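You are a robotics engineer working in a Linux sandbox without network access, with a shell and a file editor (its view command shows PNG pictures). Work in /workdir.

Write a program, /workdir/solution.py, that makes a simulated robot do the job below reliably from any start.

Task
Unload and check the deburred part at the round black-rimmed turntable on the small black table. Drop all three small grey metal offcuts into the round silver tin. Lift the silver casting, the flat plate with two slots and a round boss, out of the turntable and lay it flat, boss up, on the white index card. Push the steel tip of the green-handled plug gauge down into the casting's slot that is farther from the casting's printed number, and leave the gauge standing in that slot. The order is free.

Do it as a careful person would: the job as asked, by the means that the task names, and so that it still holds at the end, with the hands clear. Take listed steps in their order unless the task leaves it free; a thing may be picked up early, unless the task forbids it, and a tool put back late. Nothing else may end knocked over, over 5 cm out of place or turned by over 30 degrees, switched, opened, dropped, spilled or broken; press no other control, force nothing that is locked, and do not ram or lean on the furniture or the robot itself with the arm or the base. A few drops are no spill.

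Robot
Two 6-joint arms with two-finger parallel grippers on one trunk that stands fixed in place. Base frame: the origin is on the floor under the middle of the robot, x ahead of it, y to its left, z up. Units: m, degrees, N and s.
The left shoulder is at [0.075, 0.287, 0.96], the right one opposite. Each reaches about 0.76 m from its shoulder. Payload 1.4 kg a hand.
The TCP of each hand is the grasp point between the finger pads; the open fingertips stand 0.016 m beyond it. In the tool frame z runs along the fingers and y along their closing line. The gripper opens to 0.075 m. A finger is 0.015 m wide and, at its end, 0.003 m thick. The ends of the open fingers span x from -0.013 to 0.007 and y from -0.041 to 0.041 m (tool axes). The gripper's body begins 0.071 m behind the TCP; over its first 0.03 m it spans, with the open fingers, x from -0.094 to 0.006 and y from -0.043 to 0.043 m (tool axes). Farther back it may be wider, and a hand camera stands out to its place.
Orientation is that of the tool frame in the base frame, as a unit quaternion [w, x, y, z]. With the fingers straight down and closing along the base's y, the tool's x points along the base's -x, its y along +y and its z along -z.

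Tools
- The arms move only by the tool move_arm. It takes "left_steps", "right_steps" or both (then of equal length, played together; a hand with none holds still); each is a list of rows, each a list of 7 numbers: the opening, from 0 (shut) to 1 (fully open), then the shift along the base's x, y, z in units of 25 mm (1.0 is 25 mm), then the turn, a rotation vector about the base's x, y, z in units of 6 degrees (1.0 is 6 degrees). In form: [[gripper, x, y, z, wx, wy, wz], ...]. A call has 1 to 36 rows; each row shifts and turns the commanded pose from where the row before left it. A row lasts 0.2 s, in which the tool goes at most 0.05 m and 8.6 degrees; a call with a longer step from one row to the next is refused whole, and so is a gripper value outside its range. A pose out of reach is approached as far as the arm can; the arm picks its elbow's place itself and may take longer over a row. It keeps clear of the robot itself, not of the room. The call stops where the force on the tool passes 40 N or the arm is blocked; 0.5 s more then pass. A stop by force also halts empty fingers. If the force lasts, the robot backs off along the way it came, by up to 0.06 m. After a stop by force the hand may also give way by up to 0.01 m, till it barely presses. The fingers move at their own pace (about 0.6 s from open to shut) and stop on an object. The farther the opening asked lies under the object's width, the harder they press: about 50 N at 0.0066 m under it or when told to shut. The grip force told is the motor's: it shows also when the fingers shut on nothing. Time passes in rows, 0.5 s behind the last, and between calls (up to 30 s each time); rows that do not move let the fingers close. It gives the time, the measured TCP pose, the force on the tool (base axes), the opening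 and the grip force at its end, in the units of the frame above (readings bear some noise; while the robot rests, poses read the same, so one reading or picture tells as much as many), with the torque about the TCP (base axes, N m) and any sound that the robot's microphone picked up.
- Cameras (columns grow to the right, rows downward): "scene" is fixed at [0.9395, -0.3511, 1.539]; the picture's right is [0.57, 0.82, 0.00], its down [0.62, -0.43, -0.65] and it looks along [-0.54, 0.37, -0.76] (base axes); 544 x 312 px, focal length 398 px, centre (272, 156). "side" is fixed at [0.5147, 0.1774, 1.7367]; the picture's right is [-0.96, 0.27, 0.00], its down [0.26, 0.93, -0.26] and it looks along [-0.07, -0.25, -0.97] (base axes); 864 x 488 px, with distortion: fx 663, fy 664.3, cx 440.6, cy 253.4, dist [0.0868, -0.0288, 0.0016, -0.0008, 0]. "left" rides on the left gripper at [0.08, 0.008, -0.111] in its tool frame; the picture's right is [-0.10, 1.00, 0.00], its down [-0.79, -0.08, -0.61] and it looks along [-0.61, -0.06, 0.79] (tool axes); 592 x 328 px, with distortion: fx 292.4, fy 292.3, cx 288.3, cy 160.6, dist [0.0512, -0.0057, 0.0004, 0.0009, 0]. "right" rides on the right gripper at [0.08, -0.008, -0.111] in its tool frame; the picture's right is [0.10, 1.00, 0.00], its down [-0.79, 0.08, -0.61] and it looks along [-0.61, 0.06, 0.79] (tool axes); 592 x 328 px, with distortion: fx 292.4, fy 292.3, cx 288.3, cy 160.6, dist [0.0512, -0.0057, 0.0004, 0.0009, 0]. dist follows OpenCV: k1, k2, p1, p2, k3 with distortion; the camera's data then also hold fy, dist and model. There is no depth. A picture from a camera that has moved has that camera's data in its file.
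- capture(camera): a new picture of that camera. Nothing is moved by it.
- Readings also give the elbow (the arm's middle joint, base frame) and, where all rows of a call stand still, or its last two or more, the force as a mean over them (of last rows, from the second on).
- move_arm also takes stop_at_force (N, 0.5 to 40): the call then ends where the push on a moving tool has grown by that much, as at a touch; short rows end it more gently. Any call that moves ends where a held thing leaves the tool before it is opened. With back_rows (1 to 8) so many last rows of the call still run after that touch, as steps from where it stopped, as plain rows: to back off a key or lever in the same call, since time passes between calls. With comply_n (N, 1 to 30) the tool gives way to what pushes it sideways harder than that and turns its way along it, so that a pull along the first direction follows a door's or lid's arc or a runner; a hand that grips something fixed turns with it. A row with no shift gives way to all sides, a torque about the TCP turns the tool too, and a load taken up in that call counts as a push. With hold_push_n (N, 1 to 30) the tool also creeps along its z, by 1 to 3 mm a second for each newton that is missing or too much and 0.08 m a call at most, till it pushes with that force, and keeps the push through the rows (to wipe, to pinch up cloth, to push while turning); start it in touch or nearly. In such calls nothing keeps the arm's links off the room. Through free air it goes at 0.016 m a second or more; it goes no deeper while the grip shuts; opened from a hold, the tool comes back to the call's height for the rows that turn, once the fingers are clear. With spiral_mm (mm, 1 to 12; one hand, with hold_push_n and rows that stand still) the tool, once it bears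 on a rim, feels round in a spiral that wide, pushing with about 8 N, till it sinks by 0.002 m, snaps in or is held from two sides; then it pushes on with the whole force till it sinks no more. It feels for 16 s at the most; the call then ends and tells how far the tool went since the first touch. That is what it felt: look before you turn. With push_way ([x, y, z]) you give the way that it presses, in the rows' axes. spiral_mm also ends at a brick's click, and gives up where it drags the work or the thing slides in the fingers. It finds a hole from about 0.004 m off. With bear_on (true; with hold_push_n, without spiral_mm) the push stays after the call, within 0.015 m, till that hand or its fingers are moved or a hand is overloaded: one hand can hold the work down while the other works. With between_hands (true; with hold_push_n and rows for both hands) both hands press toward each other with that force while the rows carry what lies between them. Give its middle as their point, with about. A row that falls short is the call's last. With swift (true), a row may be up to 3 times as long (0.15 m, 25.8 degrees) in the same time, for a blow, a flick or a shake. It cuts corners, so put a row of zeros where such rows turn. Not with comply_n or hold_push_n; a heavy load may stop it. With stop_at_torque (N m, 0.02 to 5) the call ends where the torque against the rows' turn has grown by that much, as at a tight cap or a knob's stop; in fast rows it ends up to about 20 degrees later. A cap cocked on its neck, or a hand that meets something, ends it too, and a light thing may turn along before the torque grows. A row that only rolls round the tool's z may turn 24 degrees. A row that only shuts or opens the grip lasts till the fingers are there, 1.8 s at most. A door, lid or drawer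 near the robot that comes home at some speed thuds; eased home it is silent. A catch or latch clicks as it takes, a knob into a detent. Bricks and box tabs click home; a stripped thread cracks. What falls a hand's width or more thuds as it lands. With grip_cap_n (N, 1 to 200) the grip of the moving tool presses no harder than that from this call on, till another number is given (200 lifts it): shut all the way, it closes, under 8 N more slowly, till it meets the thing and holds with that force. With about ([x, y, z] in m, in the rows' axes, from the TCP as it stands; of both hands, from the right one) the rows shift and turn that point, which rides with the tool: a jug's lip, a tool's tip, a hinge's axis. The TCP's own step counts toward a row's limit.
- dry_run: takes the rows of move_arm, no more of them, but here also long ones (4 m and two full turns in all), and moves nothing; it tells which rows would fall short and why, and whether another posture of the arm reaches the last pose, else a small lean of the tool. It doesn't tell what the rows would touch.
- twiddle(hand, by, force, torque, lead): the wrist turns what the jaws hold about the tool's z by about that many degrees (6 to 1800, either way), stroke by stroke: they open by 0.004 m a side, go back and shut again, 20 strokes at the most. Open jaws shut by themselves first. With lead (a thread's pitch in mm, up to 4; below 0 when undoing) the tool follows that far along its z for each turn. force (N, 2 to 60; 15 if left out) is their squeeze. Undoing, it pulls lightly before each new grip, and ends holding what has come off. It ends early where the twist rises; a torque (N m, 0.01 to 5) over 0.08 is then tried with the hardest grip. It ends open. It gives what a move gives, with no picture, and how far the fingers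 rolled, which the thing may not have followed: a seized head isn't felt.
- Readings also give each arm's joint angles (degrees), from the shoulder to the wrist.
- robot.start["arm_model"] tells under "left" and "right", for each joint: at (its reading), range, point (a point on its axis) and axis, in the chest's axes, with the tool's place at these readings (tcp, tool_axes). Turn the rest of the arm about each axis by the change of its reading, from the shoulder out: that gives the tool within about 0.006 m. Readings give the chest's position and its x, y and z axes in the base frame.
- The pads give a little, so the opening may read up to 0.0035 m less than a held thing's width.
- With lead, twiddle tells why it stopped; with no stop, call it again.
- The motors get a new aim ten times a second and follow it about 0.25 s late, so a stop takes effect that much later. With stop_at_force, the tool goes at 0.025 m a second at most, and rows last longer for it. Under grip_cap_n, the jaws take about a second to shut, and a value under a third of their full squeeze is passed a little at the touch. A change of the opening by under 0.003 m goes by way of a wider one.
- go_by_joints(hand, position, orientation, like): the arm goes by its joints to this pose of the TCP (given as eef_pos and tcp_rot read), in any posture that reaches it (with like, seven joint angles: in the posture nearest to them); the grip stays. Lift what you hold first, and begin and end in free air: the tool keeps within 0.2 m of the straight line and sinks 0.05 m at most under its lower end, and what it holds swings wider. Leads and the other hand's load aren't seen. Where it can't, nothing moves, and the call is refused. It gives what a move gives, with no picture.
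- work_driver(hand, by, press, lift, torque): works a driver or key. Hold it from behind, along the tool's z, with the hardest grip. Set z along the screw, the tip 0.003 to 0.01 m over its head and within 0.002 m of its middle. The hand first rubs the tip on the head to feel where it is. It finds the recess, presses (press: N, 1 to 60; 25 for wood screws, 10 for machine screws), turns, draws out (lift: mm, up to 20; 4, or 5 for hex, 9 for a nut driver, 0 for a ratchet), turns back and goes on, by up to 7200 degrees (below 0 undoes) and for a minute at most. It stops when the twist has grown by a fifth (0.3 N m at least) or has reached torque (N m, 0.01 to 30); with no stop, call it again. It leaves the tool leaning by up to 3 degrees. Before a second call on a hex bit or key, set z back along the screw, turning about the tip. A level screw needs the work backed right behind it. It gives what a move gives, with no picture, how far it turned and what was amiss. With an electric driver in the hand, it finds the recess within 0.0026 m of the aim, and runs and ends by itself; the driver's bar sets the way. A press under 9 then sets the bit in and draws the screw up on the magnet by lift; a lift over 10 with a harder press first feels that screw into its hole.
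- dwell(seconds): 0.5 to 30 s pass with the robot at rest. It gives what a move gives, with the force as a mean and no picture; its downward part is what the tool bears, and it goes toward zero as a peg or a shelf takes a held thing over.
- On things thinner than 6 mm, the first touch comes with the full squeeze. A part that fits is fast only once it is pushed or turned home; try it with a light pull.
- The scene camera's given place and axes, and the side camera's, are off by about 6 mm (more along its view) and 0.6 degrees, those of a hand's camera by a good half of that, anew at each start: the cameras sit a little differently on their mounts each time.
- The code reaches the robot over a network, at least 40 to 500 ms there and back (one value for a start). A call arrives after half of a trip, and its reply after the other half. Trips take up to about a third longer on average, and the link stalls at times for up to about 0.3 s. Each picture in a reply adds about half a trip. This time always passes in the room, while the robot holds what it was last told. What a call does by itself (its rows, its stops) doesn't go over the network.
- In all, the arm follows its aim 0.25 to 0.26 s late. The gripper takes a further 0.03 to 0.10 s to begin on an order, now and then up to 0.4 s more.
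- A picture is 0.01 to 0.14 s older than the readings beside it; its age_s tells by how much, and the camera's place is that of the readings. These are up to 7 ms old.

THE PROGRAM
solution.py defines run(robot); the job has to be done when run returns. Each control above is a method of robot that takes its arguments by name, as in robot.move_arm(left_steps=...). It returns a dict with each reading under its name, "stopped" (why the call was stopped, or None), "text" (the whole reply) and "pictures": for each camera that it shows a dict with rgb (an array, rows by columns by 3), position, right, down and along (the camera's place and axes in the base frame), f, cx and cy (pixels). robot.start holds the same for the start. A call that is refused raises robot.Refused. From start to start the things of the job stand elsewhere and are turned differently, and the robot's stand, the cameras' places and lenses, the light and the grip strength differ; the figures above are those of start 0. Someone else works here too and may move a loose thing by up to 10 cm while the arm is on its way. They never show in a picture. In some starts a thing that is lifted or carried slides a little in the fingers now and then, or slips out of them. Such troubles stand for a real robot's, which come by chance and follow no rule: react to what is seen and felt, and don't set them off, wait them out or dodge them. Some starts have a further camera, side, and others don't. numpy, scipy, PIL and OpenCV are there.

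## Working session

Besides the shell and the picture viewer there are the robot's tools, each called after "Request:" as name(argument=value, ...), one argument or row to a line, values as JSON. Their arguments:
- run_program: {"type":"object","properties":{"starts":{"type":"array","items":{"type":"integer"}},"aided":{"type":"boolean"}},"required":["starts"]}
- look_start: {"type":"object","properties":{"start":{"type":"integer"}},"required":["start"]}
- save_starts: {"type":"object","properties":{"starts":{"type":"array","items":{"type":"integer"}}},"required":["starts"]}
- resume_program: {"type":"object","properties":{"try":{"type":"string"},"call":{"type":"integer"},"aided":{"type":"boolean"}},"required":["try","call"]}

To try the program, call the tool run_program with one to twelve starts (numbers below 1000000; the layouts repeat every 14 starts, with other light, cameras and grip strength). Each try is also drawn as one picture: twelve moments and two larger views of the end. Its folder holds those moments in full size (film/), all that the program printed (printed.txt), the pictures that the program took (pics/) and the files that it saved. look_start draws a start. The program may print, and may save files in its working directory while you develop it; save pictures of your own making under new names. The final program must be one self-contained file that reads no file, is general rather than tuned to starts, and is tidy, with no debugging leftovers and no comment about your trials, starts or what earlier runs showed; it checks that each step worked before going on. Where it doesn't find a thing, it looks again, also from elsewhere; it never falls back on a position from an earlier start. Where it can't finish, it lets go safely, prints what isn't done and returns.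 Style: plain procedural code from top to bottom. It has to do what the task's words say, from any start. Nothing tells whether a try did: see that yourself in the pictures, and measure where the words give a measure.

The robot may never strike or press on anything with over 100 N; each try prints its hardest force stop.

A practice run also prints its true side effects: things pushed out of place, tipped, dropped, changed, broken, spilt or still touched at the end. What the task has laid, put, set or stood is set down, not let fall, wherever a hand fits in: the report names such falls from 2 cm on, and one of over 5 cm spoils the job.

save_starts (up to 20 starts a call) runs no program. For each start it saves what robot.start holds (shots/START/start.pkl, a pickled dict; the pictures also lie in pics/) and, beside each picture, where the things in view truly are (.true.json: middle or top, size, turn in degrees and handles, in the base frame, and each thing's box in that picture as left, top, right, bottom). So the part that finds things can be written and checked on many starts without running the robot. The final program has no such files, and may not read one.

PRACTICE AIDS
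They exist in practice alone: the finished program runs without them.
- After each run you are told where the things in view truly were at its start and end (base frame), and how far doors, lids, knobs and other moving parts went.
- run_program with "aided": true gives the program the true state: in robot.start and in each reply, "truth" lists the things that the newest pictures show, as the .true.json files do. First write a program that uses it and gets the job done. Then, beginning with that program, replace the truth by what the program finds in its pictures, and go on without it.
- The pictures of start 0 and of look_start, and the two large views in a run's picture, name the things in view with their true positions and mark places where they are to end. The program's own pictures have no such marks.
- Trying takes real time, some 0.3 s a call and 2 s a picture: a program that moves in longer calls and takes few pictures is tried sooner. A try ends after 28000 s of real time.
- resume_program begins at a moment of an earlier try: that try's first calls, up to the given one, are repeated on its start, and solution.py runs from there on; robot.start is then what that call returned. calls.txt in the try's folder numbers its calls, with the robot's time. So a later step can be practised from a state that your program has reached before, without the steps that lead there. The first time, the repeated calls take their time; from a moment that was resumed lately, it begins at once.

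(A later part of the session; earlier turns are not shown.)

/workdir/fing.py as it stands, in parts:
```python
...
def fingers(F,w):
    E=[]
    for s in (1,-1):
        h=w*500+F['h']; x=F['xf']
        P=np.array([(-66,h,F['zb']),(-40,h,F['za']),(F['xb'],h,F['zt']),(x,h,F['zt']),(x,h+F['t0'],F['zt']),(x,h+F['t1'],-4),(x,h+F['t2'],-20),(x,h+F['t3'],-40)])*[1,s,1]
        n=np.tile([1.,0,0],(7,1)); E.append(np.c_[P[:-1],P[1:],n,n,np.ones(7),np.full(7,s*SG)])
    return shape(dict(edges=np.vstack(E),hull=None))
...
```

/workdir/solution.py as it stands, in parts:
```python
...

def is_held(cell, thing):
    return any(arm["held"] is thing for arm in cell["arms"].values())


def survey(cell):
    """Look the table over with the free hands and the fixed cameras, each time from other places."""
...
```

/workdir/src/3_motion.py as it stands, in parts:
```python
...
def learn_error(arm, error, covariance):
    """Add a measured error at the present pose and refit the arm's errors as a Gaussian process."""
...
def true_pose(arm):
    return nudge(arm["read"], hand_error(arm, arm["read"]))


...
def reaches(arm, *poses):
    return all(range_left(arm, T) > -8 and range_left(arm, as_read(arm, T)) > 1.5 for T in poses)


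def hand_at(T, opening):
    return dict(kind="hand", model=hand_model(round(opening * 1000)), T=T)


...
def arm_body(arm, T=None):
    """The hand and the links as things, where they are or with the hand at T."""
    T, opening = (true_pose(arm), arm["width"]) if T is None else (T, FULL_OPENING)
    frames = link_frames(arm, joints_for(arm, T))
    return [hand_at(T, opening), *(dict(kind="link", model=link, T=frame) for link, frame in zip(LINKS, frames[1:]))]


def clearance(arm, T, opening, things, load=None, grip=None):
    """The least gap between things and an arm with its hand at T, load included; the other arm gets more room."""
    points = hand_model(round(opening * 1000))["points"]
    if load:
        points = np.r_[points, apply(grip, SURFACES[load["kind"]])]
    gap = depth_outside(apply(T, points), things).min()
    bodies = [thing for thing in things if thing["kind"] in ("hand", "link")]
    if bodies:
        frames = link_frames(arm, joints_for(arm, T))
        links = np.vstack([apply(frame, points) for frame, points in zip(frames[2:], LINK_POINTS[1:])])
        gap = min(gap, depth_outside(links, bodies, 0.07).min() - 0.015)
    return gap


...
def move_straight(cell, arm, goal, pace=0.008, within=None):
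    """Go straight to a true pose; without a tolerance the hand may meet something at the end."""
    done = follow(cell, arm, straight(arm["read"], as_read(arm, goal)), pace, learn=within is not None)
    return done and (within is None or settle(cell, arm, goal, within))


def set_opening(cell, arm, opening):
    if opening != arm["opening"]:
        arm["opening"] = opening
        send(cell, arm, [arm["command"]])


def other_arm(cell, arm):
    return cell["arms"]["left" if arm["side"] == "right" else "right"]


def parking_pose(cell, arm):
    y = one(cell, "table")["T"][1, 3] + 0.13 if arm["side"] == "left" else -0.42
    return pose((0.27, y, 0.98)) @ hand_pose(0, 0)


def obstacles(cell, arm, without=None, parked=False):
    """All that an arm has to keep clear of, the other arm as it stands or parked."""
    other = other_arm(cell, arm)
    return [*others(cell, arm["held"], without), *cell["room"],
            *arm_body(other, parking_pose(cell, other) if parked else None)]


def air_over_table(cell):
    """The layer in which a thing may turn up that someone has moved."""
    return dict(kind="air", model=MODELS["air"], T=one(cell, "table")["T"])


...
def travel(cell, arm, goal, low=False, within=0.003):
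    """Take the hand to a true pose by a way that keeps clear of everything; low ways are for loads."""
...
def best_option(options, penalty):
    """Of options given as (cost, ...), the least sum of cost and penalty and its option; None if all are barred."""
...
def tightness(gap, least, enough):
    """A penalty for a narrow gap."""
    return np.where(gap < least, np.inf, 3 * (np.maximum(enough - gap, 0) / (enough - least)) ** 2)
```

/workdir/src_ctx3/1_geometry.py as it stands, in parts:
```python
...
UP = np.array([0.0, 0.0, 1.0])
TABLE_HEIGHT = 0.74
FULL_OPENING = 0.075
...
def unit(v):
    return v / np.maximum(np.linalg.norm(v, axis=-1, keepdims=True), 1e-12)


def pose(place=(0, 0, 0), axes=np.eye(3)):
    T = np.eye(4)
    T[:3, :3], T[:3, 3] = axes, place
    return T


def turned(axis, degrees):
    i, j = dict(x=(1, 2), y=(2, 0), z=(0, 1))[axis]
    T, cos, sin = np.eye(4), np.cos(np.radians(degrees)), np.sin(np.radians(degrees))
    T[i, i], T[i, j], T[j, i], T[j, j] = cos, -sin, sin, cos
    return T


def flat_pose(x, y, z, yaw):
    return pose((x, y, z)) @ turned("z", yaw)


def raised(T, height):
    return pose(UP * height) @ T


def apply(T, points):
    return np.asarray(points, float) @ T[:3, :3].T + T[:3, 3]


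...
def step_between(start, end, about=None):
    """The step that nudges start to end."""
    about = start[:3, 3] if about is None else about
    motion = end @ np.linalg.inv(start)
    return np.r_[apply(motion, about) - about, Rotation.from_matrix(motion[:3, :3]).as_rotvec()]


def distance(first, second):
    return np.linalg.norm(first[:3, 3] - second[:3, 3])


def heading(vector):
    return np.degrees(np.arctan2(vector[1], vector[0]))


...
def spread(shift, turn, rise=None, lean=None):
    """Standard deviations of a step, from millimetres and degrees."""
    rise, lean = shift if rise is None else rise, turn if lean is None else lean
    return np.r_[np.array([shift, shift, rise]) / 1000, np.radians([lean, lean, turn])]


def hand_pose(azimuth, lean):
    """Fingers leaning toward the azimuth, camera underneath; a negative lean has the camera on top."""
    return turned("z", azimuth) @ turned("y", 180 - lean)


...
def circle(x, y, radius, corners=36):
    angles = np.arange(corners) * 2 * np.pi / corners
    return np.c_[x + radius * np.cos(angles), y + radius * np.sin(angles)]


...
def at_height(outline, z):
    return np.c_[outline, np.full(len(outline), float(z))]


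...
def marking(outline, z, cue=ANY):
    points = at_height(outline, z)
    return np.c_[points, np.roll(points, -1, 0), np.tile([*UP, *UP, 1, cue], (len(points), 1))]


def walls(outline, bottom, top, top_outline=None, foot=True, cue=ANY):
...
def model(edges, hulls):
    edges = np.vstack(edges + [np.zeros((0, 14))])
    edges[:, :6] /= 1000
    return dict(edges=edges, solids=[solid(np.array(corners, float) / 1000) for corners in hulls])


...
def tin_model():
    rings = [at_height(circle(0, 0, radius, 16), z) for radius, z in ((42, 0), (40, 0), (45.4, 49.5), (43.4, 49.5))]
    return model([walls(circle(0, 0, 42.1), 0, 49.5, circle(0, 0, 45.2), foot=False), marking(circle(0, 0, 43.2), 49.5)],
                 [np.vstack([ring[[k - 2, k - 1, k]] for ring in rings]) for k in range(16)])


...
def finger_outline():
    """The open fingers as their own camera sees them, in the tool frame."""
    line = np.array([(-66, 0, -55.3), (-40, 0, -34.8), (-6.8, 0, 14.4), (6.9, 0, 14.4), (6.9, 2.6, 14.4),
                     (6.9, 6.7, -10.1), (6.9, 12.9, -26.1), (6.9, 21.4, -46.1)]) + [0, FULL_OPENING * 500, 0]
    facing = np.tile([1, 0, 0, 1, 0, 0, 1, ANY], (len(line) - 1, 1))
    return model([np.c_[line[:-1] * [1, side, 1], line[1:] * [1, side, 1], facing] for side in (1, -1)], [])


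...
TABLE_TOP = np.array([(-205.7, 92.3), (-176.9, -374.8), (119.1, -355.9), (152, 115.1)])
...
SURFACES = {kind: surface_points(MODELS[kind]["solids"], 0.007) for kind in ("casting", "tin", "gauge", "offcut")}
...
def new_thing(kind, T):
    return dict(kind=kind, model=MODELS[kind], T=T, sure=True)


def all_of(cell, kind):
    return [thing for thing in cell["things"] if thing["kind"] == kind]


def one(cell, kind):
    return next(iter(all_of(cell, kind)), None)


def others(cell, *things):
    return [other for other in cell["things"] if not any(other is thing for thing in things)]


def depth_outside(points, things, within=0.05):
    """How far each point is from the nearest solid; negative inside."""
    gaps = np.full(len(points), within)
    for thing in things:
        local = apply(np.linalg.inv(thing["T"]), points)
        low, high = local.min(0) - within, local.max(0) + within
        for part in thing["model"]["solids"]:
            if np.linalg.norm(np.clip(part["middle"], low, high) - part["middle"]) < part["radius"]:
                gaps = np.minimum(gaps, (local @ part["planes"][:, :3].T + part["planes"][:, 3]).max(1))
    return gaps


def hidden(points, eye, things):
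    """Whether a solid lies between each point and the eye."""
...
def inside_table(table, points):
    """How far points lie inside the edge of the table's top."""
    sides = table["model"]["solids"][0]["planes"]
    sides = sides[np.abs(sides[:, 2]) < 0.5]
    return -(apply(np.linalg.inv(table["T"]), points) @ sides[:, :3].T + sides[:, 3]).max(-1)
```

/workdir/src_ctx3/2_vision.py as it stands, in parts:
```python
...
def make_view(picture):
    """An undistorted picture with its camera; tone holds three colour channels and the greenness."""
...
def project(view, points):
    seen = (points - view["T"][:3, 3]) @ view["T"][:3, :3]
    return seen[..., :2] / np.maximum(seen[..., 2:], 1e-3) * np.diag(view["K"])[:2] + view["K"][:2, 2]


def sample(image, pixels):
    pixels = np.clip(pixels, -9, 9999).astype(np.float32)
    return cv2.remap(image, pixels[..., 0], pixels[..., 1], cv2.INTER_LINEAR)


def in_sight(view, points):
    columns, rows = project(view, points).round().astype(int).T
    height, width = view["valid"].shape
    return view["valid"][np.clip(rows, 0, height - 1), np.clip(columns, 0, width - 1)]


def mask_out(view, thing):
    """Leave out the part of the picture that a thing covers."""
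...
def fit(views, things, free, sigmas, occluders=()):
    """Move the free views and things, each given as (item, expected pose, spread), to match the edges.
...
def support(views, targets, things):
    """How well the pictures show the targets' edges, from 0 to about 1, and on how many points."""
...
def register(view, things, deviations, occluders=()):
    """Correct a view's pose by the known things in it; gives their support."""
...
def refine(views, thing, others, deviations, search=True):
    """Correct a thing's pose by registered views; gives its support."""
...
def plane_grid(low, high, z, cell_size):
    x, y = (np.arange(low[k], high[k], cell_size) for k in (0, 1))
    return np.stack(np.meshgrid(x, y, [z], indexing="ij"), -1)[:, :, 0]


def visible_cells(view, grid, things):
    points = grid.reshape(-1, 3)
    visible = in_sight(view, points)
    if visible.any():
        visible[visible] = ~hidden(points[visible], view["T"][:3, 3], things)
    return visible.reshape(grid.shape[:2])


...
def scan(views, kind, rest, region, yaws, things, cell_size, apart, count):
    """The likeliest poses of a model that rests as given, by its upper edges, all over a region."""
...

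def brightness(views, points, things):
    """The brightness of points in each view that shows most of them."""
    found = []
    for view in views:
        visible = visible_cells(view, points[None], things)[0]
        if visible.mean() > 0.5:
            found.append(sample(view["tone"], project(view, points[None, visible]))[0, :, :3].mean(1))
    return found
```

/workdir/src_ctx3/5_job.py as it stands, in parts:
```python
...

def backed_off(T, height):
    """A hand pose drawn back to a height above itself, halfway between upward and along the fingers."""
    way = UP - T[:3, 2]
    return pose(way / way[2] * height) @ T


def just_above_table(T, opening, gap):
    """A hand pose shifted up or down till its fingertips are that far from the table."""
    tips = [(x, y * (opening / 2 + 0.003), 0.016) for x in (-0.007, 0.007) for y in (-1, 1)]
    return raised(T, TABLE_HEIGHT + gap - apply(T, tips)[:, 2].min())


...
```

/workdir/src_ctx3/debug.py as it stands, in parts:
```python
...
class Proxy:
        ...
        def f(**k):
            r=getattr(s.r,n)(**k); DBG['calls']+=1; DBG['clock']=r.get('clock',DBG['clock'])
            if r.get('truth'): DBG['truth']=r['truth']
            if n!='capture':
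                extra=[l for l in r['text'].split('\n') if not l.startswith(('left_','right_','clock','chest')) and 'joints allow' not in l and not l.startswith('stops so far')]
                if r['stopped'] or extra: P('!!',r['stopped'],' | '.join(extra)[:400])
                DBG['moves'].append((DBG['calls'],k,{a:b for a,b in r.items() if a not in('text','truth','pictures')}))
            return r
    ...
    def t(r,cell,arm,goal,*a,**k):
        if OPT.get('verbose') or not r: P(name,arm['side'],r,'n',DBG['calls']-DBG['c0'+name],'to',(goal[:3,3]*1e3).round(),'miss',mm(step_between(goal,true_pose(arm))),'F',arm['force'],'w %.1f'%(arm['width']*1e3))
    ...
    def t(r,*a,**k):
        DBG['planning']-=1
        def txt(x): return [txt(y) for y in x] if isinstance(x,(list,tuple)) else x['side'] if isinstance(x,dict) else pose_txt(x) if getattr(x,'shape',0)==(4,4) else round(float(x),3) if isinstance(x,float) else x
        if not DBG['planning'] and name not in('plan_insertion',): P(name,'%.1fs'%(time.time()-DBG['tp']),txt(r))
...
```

```bash
cd /workdir && sed -i 's/bodies, 0.07).min() - 0.015)/bodies, 0.08).min() - 0.028)/' src/3_motion.py && cat > src/4_look.py <<'E'
# ---------------------------------------------------------------- finding things

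ON_TABLE = pose(UP * TABLE_HEIGHT)
SLIDING = spread(4, 6, 0.2, 0.1)
GAUGE_LYING = raised(ON_TABLE, 0.007) @ turned("y", -90) @ pose(-UP * 0.057)
LEAST_SUPPORT = dict(casting=0.4, tin=0.35, card=0.5, gauge=0.3, offcut=0.3)

# How things rest, with the yaws to try: as they usually do, and as they may after a fall.
RESTS = dict(casting=[(raised(ON_TABLE, height), range(0, 360, 4)) for height in (0.057, 0.001)],
             card=[(ON_TABLE, range(0, 180, 3))],
             tin=[(ON_TABLE, [0])],
             offcut=[(raised(ON_TABLE, 0.004), range(0, 360, 12))])
ODD_RESTS = dict(casting=[(raised(ON_TABLE, half * np.sin(np.radians(slope))) @ turned(axis, sign * slope),
                           range(0, 360, 5))
                          for (axis, half), slope, sign in product((("x", 0.05), ("y", 0.084)), (10, 23), (1, -1))],
                 offcut=[(raised(ON_TABLE, 0.007) @ turned("x", turn), range(0, 180, 12)) for turn in (90, -90)])


def middle(thing):
    return apply(thing["T"], UP * 0.0425) if thing["kind"] == "gauge" else thing["T"][:3, 3]


def freedom(thing):
    """How a thing's pose may differ from a guess."""
    return spread(4, 4, 3, 4) if middle(thing)[2] > TABLE_HEIGHT + 0.008 else SLIDING


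def gauge_pose(centre, axis):
    """The gauge with the middle of its handle at a point, and its x as nearly upward as can be."""
    across = unit(np.cross(axis, UP + [1e-3, 0, 0]))
    return pose(centre - 0.057 * axis, np.c_[np.cross(across, axis), across, axis])


def gauge_guesses(views, region, things, heights):
    """Poses of the gauge, tip either way, along the greenest patches at some heights over the table."""
    points = np.vstack([plane_grid(*region, TABLE_HEIGHT + height, 0.0025).reshape(-1, 3) for height in heights])
    green = np.array([sample(view["tone"], project(view, points.reshape(len(heights), -1, 3)))[..., 3].ravel()
                      * in_sight(view, points) for view in views])
    some = green.max(0) > 0.3
    if not some.any():
        return []
    points, guesses = points[some], []
    visible = np.array([visible_cells(view, points[None], things)[0] for view in views])
    green = (green[:, some] * visible).sum(0) / (visible.sum(0) + 0.5)
    for _ in range(2):
        near = np.linalg.norm(points - points[green.argmax()], axis=1) < 0.06
        handle = points[near & (green > max(green.max() * (0.5 if len(heights) == 1 else 0.75), 0.2))]
        if len(handle) > 25:
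            axis = np.linalg.svd(handle - handle.mean(0), full_matrices=False)[2][0]
            guesses += [gauge_pose(handle.mean(0), axis * way) for way in (1, -1)]
        green[near] = 0
    return guesses


def search(cell, kind, views, things, odd=False):
    """Things of a kind that the views show on the table in usual or in odd poses, best first."""
    table = one(cell, "table")
    corners = apply(table["T"], at_height(TABLE_TOP / 1000, 0))
    region, small = (corners.min(0), corners.max(0)), kind == "offcut"
    if kind == "gauge":
        guesses = gauge_guesses(views, region, things, np.arange(0.007, 0.09, 0.004) if odd else [0.007])
    else:
        cell_size, count = (0.0015, 10) if small else (0.003, 1 if odd else 3)
        guesses = [T for rest, yaws in (ODD_RESTS if odd else RESTS).get(kind, [])
                   for T in scan(views, kind, rest, region, yaws, things, cell_size, 0.015, count)]
    found = []
    for T in guesses:
        thing = new_thing(kind, T)
        overlap = (depth_outside(apply(T, SURFACES[kind]), things) < -0.002).mean()
        if inside_table(table, middle(thing)) > 0 and overlap < (0.3 if odd and not small else 0.05):
            thing["support"] = refine(views, thing, things, freedom(thing), search=not small)[0]
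            found.append(thing)
    return sorted((thing for thing in found if thing["support"] > LEAST_SUPPORT[kind]), key=lambda t: -t["support"])


def find_table(views):
    """The table, with the views corrected by it; None if they don't show it."""
    found = []
    for view in views:
        for T in scan([view], "table", ON_TABLE, ((0.1, -0.7), (1.1, 0.6)), range(-44, 45, 2), [], 0.004, 0.04, 3):
            table = new_thing("table", T)
            found.append((refine([view], table, [], spread(6, 1.5, 6, 0.6))[0], table))
    value, table = max(found, key=lambda f: f[0], default=(0, None))
    if value < 0.4:
        return None
    table["T"] = flat_pose(*table["T"][:2, 3], TABLE_HEIGHT, heading(table["T"][:3, 0]))
    free = [(view, view["T"], spread(6, 0.6)) for view in views] + [(table, table["T"], spread(20, 3, 0.1, 0.01))]
    for view in views:
        register(view, [table], spread(8, 0.8))
    fit(views, [table], free, (2, 1.5, 1.2, 1))
    return table


def find_again(cell, kind, views, odd=False):
    """Search the table for a thing of a kind and enter it; what isn't found is no longer sure."""
    thing = one(cell, kind)
    rest = [other for other in others(cell, thing) if other["sure"] or other["kind"] != "offcut"]
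    found = search(cell, kind, views, rest)
    if odd and not (found and found[0]["support"] > 1.5 * LEAST_SUPPORT[kind]):
        found = sorted(found + search(cell, kind, views, rest, odd), key=lambda other: -other["support"])
    if thing:
        thing.update(found[0] if found else dict(sure=False))
    else:
        cell["things"] += found[:1]


def find_offcuts(cell, views, odd):
    """Enter the offcuts that lie on the table, at most as many as are not yet in the tin."""
    cell["things"] = others(cell, *[thing for thing in all_of(cell, "offcut") if not is_held(cell, thing)])
    for odd in (False, True)[:1 + odd]:
        if len(all_of(cell, "offcut")) < cell["offcuts left"]:
            for thing in search(cell, "offcut", views, cell["things"], odd):
                known = all_of(cell, "offcut")
                if len(known) < cell["offcuts left"] and all(distance(thing["T"], k["T"]) > 0.012 for k in known):
                    cell["things"].append(thing)


def confirm(cell, thing, views, deviations):
    """Correct a thing's pose where the views show it. It is no longer sure if they should show it but don't."""
    trial = dict(thing)
    value, count = refine(views, trial, others(cell, thing), deviations)
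    if value > LEAST_SUPPORT[thing["kind"]] and count > 12:
        thing.update(T=trial["T"], sure=True)
    elif count > (20 if thing["kind"] == "offcut" else 30):
        thing["sure"] = False
    return thing["sure"]


def all_in_place(cell, views):
    """Check the loose things against new views, and find those again that someone has moved."""
    in_place = True
    for thing in others(cell, one(cell, "table")):
        if not thing["sure"] or support(views, [thing], others(cell, thing))[0] > LEAST_SUPPORT[thing["kind"]]:
            continue
        before = thing["T"]
        if not confirm(cell, thing, views, freedom(thing)):
            if thing["kind"] == "offcut":
                found = search(cell, "offcut", views, others(cell, thing))
                thing.update(next((other for other in found if distance(other["T"], before) < 0.13), {}))
            else:
                find_again(cell, thing["kind"], views)
        in_place &= thing["sure"] and distance(thing["T"], before) < 0.005
    return in_place


# ---------------------------------------------------------------- looking

RAILS = 262    # the picture row from which on a hand's camera sees its own gripper
SURVEY_SPOTS = [[("right", -0.12, -0.28), ("right", -0.11, -0.14), ("left", -0.12, 0.03)],
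                [("right", -0.05, -0.30), ("right", -0.14, -0.20), ("right", 0.02, -0.12),
                 ("left", -0.15, -0.04), ("left", 0.02, 0.05)]]


def camera_mount(arm, picture):
    """Where a hand's camera truly sits in the tool frame, by the outline of the open fingers."""
    view = make_view(picture)
    view["T"] = np.linalg.inv(arm["read"]) @ view["T"]
    view["pivot"], view["valid"][RAILS:] = view["T"][:3, 3], False
    given = view["T"]
    value, _ = register(view, [dict(model=finger_outline(), T=np.eye(4))], spread(3, 0.35))
    return view["T"] if value > 0.4 else given


def capture(cell, camera):
    return make_view(cell["robot"].capture(camera=camera)["pictures"][camera])


def mask_arms(view, arms):
    for arm in arms:
        for part in arm_body(arm):
            mask_out(view, part)
    return view


def fixed_views(cell):
    return [mask_arms(dict(capture(cell, name), T=T), cell["arms"].values()) for name, T in cell["cameras"].items()]


def hand_view(cell, arm):
    """A picture from a hand's camera; the things in it correct where the hand is taken to be."""
    view, T = capture(cell, arm["side"]), true_pose(arm)
    view.update(T=T @ arm["mount"], pivot=T[:3, 3])
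    view["valid"][RAILS:] = False
    mask_out(view, dict(T=T, model=dict(solids=hand_at(T, arm["width"])["model"]["solids"][:4])))
    mask_arms(view, [other_arm(cell, arm)])
    landmarks = [thing for thing in cell["things"] if thing["sure"]]
    expected, rest = view["T"], others(cell, *landmarks)
    for deviations in (spread(2.5, 0.6), spread(7, 2))[len(arm["samples"]) < 2:]:
        view["T"] = expected
        value, count = register(view, landmarks, deviations, rest)
        if value > 0.4 and count > 15:
            information = fit([view], landmarks, [(view, expected, deviations)], (1.2,), rest)
            covariance = np.linalg.inv(information / 4 + np.diag(spread(30, 8) ** -2.0))
            error = step_between(arm["read"], view["T"] @ np.linalg.inv(arm["mount"]))
            learn_error(arm, error, covariance + np.diag(spread(0.4, 0.1) ** 2))
            break
    view["T"] = true_pose(arm) @ arm["mount"]
    if arm["held"]:
        arm["held"]["T"] = true_pose(arm) @ arm["grip"]
    return view


def all_views(cell):
    """Views from the hands that are out over the table, then from the fixed cameras."""
    return [*(hand_view(cell, arm) for arm in cell["arms"].values() if not is_parked(cell, arm)), *fixed_views(cell)]


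def is_parked(cell, arm):
    return distance(true_pose(arm), parking_pose(cell, arm)) < 0.04


def park(cell, arm):
    """Take an empty hand back beside the trunk, out of the other's way."""
    if not arm["held"] and not is_parked(cell, arm) and not travel(cell, arm, parking_pose(cell, arm), within=0.02):
        withdraw(cell, arm, 0.05)
        travel(cell, arm, parking_pose(cell, arm), within=0.02)


def plan_watch(cell, arm, targets, away, things, turn=0, along=None):
    """A hand pose whose camera sees some points from about that far away, if wished along a heading."""
    centre, options = targets.mean(0), []
    outward = heading(centre - arm["base"])
    for swing, lean, farther, aside in product(range(-75, 76, 15), range(0, 50, 8), (0, 0.04, 0.1), (0, -0.4, 0.4)):
        T = hand_pose(outward + swing, lean)
        sight = (T @ arm["mount"])[:3, :3] @ unit(np.array([aside, -0.27, 1]))
        T = pose(centre - (away + farther) * sight - apply(T, arm["mount"][:3, 3])) @ T
        askew = abs(swing - turn) / 60 if along is None else 4 * abs(sight @ turned("z", along)[:3, 1])
        options.append((askew + lean / 40 + farther / 0.05 + 2 * abs(aside), T))

    def penalty(T):
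        if not reaches(arm, T):
            return np.inf
        narrow = tightness(clearance(arm, T, FULL_OPENING, things + [air_over_table(cell)]), 0.015, 0.03)
        return narrow if narrow == np.inf else narrow + 6 * hidden(targets, (T @ arm["mount"])[:3, 3], things).mean()

    return best_option(options, penalty)[1]


def watch(cell, arm, targets, away, avoid=(), **wishes):
    """Point a free hand's camera at some points, clear of further things to avoid."""
    plan = plan_watch(cell, arm, targets, away, obstacles(cell, arm) + list(avoid), **wishes)
    if plan and travel(cell, arm, *plan, within=0.02):
        set_opening(cell, arm, FULL_OPENING)
        return True
    return False


def survey(cell):
    """Look the table over with the free hands and the fixed cameras, each time from other places."""
    views, number = [], cell["surveys"]
    cell["surveys"] += 1
    for side, x, y in SURVEY_SPOTS[number % 2]:
        arm, spot = cell["arms"][side], apply(one(cell, "table")["T"], [(x, y, 0.01)])
        if not arm["held"]:
            park(cell, other_arm(cell, arm))
            if watch(cell, arm, spot, 0.24, turn=(0, 30, -30)[number % 3]):
                views.append(hand_view(cell, arm))
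    views += fixed_views(cell)
    for kind in ("casting", "tin", "card", "gauge"):
        thing = one(cell, kind)
        if not thing or not (is_held(cell, thing) or confirm(cell, thing, views, freedom(thing))):
            find_again(cell, kind, views, odd=number > 0)
    find_offcuts(cell, views, odd=number > 0)


def is_known(cell, *kinds):
    return all(one(cell, kind) and one(cell, kind)["sure"] for kind in kinds)


def look_for(cell, *kinds):
    """Survey the table, twice if need be, until the places of some kinds of things are sure."""
    for _ in range(2):
        if not is_known(cell, *kinds):
            survey(cell)
    return is_known(cell, *kinds)

E
python3 - <<'E'
p='/workdir/src/1_geometry.py'; s=open(p).read()
s=s.replace('''def depth_outside(''','''def is_held(cell, thing):
    return any(arm["held"] is thing for arm in cell["arms"].values())


def depth_outside(''')
s=s.replace('''    return model([walls(circle(0, 0, 42.1), 0, 49.5, circle(0, 0, 45.2), foot=False), marking(circle(0, 0, 43.2), 49.5)],
''','''    outside = walls(circle(0, 0, 42.1), 0, 49.5, circle(0, 0, 45.2), foot=False)
    return model([outside, marking(circle(0, 0, 43.2), 49.5)],
''')
open(p,'w').write(s)
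p='/workdir/src/2_vision.py'; s=open(p).read()
a=s.index('def brightness')
s=s[:a]
open(p,'w').write(s)
p='/workdir/src/3_motion.py'; s=open(p).read()
s=s.replace('''def other_arm(cell''','''def backed_off(T, height):
    """A hand pose drawn back to a height above itself, halfway between upward and along the fingers."""
    way = UP - T[:3, 2]
    return pose(way / way[2] * height) @ T


def withdraw(cell, arm, height):
    move_straight(cell, arm, backed_off(true_pose(arm), height), 0.012)


def other_arm(cell''')
open(p,'w').write(s)
E
grep -n "remap" src/2_vision.py
```

```text
11:    rgb = cv2.remap(rgb, columns, rows, cv2.INTER_CUBIC, borderMode=cv2.BORDER_REPLICATE)
27:    return cv2.remap(image, pixels[..., 0], pixels[..., 1], cv2.INTER_LINEAR)
```

```bash
cd /workdir && ls && wc -l src/*
```

```text
P.json
build.sh
calib.py
data.py
dev.py
eng.py
ex
fing.py
kin.py
lib0.py
mkres.py
models.py
ov.py
pics
runs
shots
solution.py
src
src_ctx3
start0
t1.py
t10.py
t11.py
t12.py
t13.py
t14.py
t15.py
t16.py
t2.py
t3.py
t4.py
t5.py
t6.py
t7.py
t8.py
t9.py
tools.py
v
  319 src/1_geometry.py
  245 src/2_vision.py
  350 src/3_motion.py
  276 src/4_look.py
  531 src/5_job.py
  109 src/debug.py
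 1830 total
```

```bash
cd /workdir && cat src/0_*.py src/1_*.py
```

```text
"""Unload the deburring turntable: offcuts into the tin, casting onto the card, gauge into its slot.

Everything on the table is found by fitting the edges of simple solid models to the pictures.
The same fit tells where a hand truly is, which corrects the arms' readings. Grasps and paths
are chosen by reach and clearance, and every step is checked and repeated if it failed.
Poses are 4 x 4 matrices in the base frame, in metres; the models are written in millimetres.
"""
from functools import lru_cache
from itertools import product

import cv2
import numpy as np
from scipy.linalg import block_diag
from scipy.spatial import ConvexHull
from scipy.spatial.transform import Rotation

UP = np.array([0.0, 0.0, 1.0])
TABLE_HEIGHT = 0.74
FULL_OPENING = 0.075


# ---------------------------------------------------------------- poses

def unit(v):
    return v / np.maximum(np.linalg.norm(v, axis=-1, keepdims=True), 1e-12)


def pose(place=(0, 0, 0), axes=np.eye(3)):
    T = np.eye(4)
    T[:3, :3], T[:3, 3] = axes, place
    return T


def turned(axis, degrees):
    i, j = dict(x=(1, 2), y=(2, 0), z=(0, 1))[axis]
    T, cos, sin = np.eye(4), np.cos(np.radians(degrees)), np.sin(np.radians(degrees))
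    T[i, i], T[i, j], T[j, i], T[j, j] = cos, -sin, sin, cos
    return T


def flat_pose(x, y, z, yaw):
    return pose((x, y, z)) @ turned("z", yaw)


def raised(T, height):
    return pose(UP * height) @ T


def apply(T, points):
    return np.asarray(points, float) @ T[:3, :3].T + T[:3, 3]


def nudge(T, step, about=None):
    """T moved by a step: a shift and a rotation vector about a point (T's origin by default)."""
    about = T[:3, 3] if about is None else about
    turn = Rotation.from_rotvec(step[3:]).as_matrix()
    return pose(about + turn @ (T[:3, 3] - about) + step[:3], turn @ T[:3, :3])


def step_between(start, end, about=None):
    """The step that nudges start to end."""
    about = start[:3, 3] if about is None else about
    motion = end @ np.linalg.inv(start)
    return np.r_[apply(motion, about) - about, Rotation.from_matrix(motion[:3, :3]).as_rotvec()]


def distance(first, second):
    return np.linalg.norm(first[:3, 3] - second[:3, 3])


def heading(vector):
    return np.degrees(np.arctan2(vector[1], vector[0]))


def tilt(T):
    return np.degrees(np.arccos(np.clip(T[2, 2], -1, 1)))


def spread(shift, turn, rise=None, lean=None):
    """Standard deviations of a step, from millimetres and degrees."""
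    rise, lean = shift if rise is None else rise, turn if lean is None else lean
    return np.r_[np.array([shift, shift, rise]) / 1000, np.radians([lean, lean, turn])]


def hand_pose(azimuth, lean):
    """Fingers leaning toward the azimuth, camera underneath; a negative lean has the camera on top."""
    return turned("z", azimuth) @ turned("y", 180 - lean)


# ---------------------------------------------------------------- models
# An edge is a row: start, end, the normals of its two faces, whether it is sharp (otherwise it
# shows only as a silhouette), and its cue.

ANY, BRIGHT_INSIDE, DARK_INSIDE, GREEN = 0, 1, -1, 2


def circle(x, y, radius, corners=36):
    angles = np.arange(corners) * 2 * np.pi / corners
    return np.c_[x + radius * np.cos(angles), y + radius * np.sin(angles)]


def rectangle(x, y, length, width, yaw=0):
    corners = np.array([[-1, -1], [1, -1], [1, 1], [-1, 1]]) * [length / 2, width / 2]
    return corners @ turned("z", yaw)[:2, :2].T + [x, y]


def rounded(corners):
    """The outline through corners given as x, y and radius."""
    corners, outline = np.array(corners, float), []
    for before, corner, after in zip(np.roll(corners, 1, 0), corners, np.roll(corners, -1, 0)):
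        u, v = unit(before[:2] - corner[:2]), unit(after[:2] - corner[:2])
        half = np.arccos(u @ v) / 2
        middle = corner[:2] + unit(u + v) * corner[2] / np.sin(half)
        first, last = (corner[:2] + w * corner[2] / np.tan(half) - middle for w in (u, v))
        outline += [middle + corner[2] * unit(first + k * (last - first)) for k in np.linspace(0, 1, 5)]
    return np.array(outline)


def at_height(outline, z):
    return np.c_[outline, np.full(len(outline), float(z))]


def prism(outline, bottom, top):
    return np.r_[at_height(outline, bottom), at_height(outline, top)]


def marking(outline, z, cue=ANY):
    points = at_height(outline, z)
    return np.c_[points, np.roll(points, -1, 0), np.tile([*UP, *UP, 1, cue], (len(points), 1))]


def walls(outline, bottom, top, top_outline=None, foot=True, cue=ANY):
    low, high = at_height(outline, bottom), at_height(outline if top_outline is None else top_outline, top)
    normals = unit(np.cross(np.roll(low, -1, 0) - low, high - low))
    previous, ones = np.roll(normals, 1, 0), np.ones((len(low), 1))
    edges = [np.c_[high, np.roll(high, -1, 0), normals, ones * UP, ones, ones * cue],
             np.c_[low, high, normals, previous, (normals * previous).sum(1) < 0.8, ones * cue]]
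    if foot:
        edges.append(np.c_[low, np.roll(low, -1, 0), normals, -ones * UP, ones, ones * cue])
    return np.vstack(edges)


def solid(corners):
    planes = ConvexHull(corners).equations
    middle = (corners.min(0) + corners.max(0)) / 2
    return dict(corners=corners, middle=middle, radius=np.linalg.norm(corners - middle, axis=1).max(),
                planes=planes[np.unique(planes.round(3), axis=0, return_index=True)[1]])


def model(edges, hulls):
    edges = np.vstack(edges + [np.zeros((0, 14))])
    edges[:, :6] /= 1000
    return dict(edges=edges, solids=[solid(np.array(corners, float) / 1000) for corners in hulls])


def surface_points(solids, spacing):
    points = []
    for part in solids:
        for a, b, c in part["corners"][ConvexHull(part["corners"]).simplices]:
            n = int(max(np.linalg.norm([a - b, b - c, c - a], axis=1)) / spacing) + 1
            i, j = np.triu_indices(n + 1)
            points.append(a + np.outer(i, b - a) / n + np.outer(n - j, c - a) / n)
    points = np.vstack([part["corners"] for part in solids] + points)
    return points[np.unique((points / spacing).round(), axis=0, return_index=True)[1]]


def along_edges(edges, spacing):
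    """Evenly spaced points on edges: their places, directions and cues."""
    runs = edges[:, 3:6] - edges[:, :3]
    ends = np.r_[0, np.cumsum(np.linalg.norm(runs, axis=1))]
    marks = np.arange(spacing / 2, ends[-1], spacing)
    k = np.searchsorted(ends, marks) - 1
    directions = unit(runs[k])
    return edges[k, :3] + directions * (marks - ends[k])[:, None], directions, edges[k, 13]


def table_model():
    """The table with what is fixed to it; the origin is on its top, on the turntable's axis."""
    blocks = [(TABLE_TOP, -25, 0),
              (rectangle(35.7, -169.3, 155, 58.2, -78.4), 0, 8.6),    # belt guard
              (circle(0, 0, 96.8), 0, 48.5),                          # turntable
              (circle(61.5, -298.5, 48), 32.2, 38.4),                 # motor flange
              (circle(-155.5, -348.8, 6.1, 16), 0, 8),                # bolts
              (circle(-181.4, 68.2, 6.1, 16), 0, 8),
              (circle(-11.6, -295.9, 8.4, 16), 0, 14.5),              # cable gland
              (rectangle(109.2, -59.1, 20.8, 40.4, 4.2), 0, 56.5)]    # sensor
    cap = (circle(61.5, -298.5, 32.2), 38.4, 62.5)
    motor_base = prism(circle(61.5, -298.5, 44, 12), 0, 32)
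    cable = np.r_[prism(circle(-11.6, -295.9, 5, 6), 14, 45), prism(circle(30, -298, 5, 6), 45, 62)]
    far_bolt = prism(circle(124, 38, 12, 8), 0, 8)
    return model([walls(*block) for block in blocks] + [walls(*cap, foot=False)],
                 [prism(*block) for block in blocks + [cap]] + [motor_base, cable, far_bolt])


def casting_model():
    """The origin is under the plate's middle, and x points to the boss."""
    body = [(83.6, -49.7, 14.8), (83.6, 49.7, 14.8), (-70, 49.7, 3), (-60.1, -49.7, 5)]
    tab = [(-84.6, 49.7, 12.7), (-84.6, 18.5, 12.7), (-65.8, 6.9, 3)]
    outline, thickness = rounded(body[:2] + tab + body[3:]), PLATE * 1000
    slots = [rounded([(-53, y - 6.5, 4.4), (1.2, y - 6.5, 6.4), (1.2, y + 6.5, 6.4), (-53, y + 6.5, 4.4)])
             for y in (-20, 20)]
    return model([walls(outline, 0, thickness), marking(circle(48.3, 0.4, 9), 45, DARK_INSIDE),
                  walls(circle(48.3, 0.4, 20.6), thickness + 3, 45, circle(48.3, 0.4, 19.5), foot=False)]
                 + [marking(slot, thickness, DARK_INSIDE) for slot in slots],
                 [prism(rounded(body), 0, thickness), prism(outline[10:25], 0, thickness),
                  prism(circle(48.3, 0.4, 20, 18), thickness, 45)])


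def tin_model():
    rings = [at_height(circle(0, 0, radius, 16), z) for radius, z in ((42, 0), (40, 0), (45.4, 49.5), (43.4, 49.5))]
    outside = walls(circle(0, 0, 42.1), 0, 49.5, circle(0, 0, 45.2), foot=False)
    return model([outside, marking(circle(0, 0, 43.2), 49.5)],
                 [np.vstack([ring[[k - 2, k - 1, k]] for ring in rings]) for k in range(16)])


def gauge_model():
    """The origin is at the end of the steel tip, and z points along the handle."""
    return model([walls(circle(0, 0, 6.1, 24), 0, 29.5), walls(circle(0, 0, 7.6, 24), 29.5, 85, cue=GREEN)],
                 [prism(circle(0, 0, 6.1, 12), 0, 29.5), prism(circle(0, 0, 7.3, 12), 29.5, 85)])


def finger_outline():
    """The open fingers as their own camera sees them, in the tool frame."""
    line = np.array([(-66, 0, -55.3), (-40, 0, -34.8), (-6.8, 0, 14.4), (6.9, 0, 14.4), (6.9, 2.6, 14.4),
                     (6.9, 6.7, -10.1), (6.9, 12.9, -26.1), (6.9, 21.4, -46.1)]) + [0, FULL_OPENING * 500, 0]
    facing = np.tile([1, 0, 0, 1, 0, 0, 1, ANY], (len(line) - 1, 1))
    return model([np.c_[line[:-1] * [1, side, 1], line[1:] * [1, side, 1], facing] for side in (1, -1)], [])


@lru_cache(maxsize=None)
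def hand_model(opening_mm):
    """Two pieces of each finger, the body, the wrist and the camera on its stalk, in the tool frame."""
    end = [(7, 0, 15), (7, 3, 15), (-7, 0, 16), (-7, 3, 16)]
    waist = [(7, 0, -10), (7, 7, -10), (-34, 1, -10), (-34, 7, -10)]
    root = [(7, 0, -60), (7, 27, -58), (-72, 2, -42), (-91, 2, -54), (-91, 20, -60), (-91, 2, -60)]
    half = opening_mm / 2
    hulls = [(np.array(part) + [0, half, 0]) * [1, side, 1] for part in (end + waist, waist + root) for side in (1, -1)]
    hulls += [prism(rectangle(-44, 0, 100, 2 * max(half + 28, 48)), -100, -62),
              prism(circle(-46, 0, 36, 8), -205, -100),
              prism(rectangle(28, 0, 90, 24), -120, -104),
              apply(pose((85, 0, -117)) @ turned("y", -38), prism(rectangle(0, 0, 26, 42), -15, 13))]
    hand = model([], hulls)
    hand["points"] = np.r_[surface_points(hand["solids"][:2], 0.005), surface_points(hand["solids"][2:], 0.014)]
    return hand


TABLE_TOP = np.array([(-205.7, 92.3), (-176.9, -374.8), (119.1, -355.9), (152, 115.1)])
PLATE = 0.015
BOSS = np.array([0.0483, 0.0004, 0.030])
SLOT = np.array([-0.026, 0.020, PLATE])
NUMBER = np.array([0.012, 0.038, PLATE])
OFFCUT_OUTLINE = np.array([(-11.3, -7), (11.3, -7), (7.4, 7), (-7.4, 7)])
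MODELS = dict(table=table_model(), casting=casting_model(), tin=tin_model(), gauge=gauge_model(),
              card=model([marking(rectangle(0, 0, 127, 76), 2, BRIGHT_INSIDE)], []),
              air=model([], [prism(TABLE_TOP, 0, 45)]),
              offcut=model([walls(OFFCUT_OUTLINE, -4, 4)], [prism(OFFCUT_OUTLINE, -4, 4)]))
SURFACES = {kind: surface_points(MODELS[kind]["solids"], 0.007) for kind in ("casting", "tin", "gauge", "offcut")}
SURFACES["card"] = along_edges(MODELS["card"]["edges"], 0.007)[0]


def new_thing(kind, T):
    return dict(kind=kind, model=MODELS[kind], T=T, sure=True)


def all_of(cell, kind):
    return [thing for thing in cell["things"] if thing["kind"] == kind]


def one(cell, kind):
    return next(iter(all_of(cell, kind)), None)


def others(cell, *things):
    return [other for other in cell["things"] if not any(other is thing for thing in things)]


def is_held(cell, thing):
    return any(arm["held"] is thing for arm in cell["arms"].values())


def depth_outside(points, things, within=0.05):
    """How far each point is from the nearest solid; negative inside."""
    gaps = np.full(len(points), within)
    for thing in things:
        local = apply(np.linalg.inv(thing["T"]), points)
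        low, high = local.min(0) - within, local.max(0) + within
        for part in thing["model"]["solids"]:
            if np.linalg.norm(np.clip(part["middle"], low, high) - part["middle"]) < part["radius"]:
                gaps = np.minimum(gaps, (local @ part["planes"][:, :3].T + part["planes"][:, 3]).max(1))
    return gaps


def hidden(points, eye, things):
    """Whether a solid lies between each point and the eye."""
    covered = np.zeros(len(points), bool)
    for thing in things:
        inverse = np.linalg.inv(thing["T"])
        local, source = apply(inverse, points), apply(inverse, eye)
        lines = unit(local - source)
        for part in thing["model"]["solids"]:
            to_middle = part["middle"] - source
            near = to_middle @ to_middle - (lines @ to_middle) ** 2 < part["radius"] ** 2
            if near.any():
                normals, offsets = part["planes"][:, :3], part["planes"][:, 3] + 0.0012
                start = local[near] @ normals.T + offsets
                change = normals @ source + offsets - start
                cross = -start / np.where(np.abs(change) < 1e-12, 1e-12, change)
                enter, leave = np.where(change < 0, cross, 0).max(1), np.where(change >= 0, cross, 1).min(1)
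                covered[near] |= np.maximum(enter, 0) < np.minimum(leave, 1)
    return covered


def inside_table(table, points):
    """How far points lie inside the edge of the table's top."""
    sides = table["model"]["solids"][0]["planes"]
    sides = sides[np.abs(sides[:, 2]) < 0.5]
    return -(apply(np.linalg.inv(table["T"]), points) @ sides[:, :3].T + sides[:, 3]).max(-1)

cat: 'src/0_*.py': No such file or directory
```

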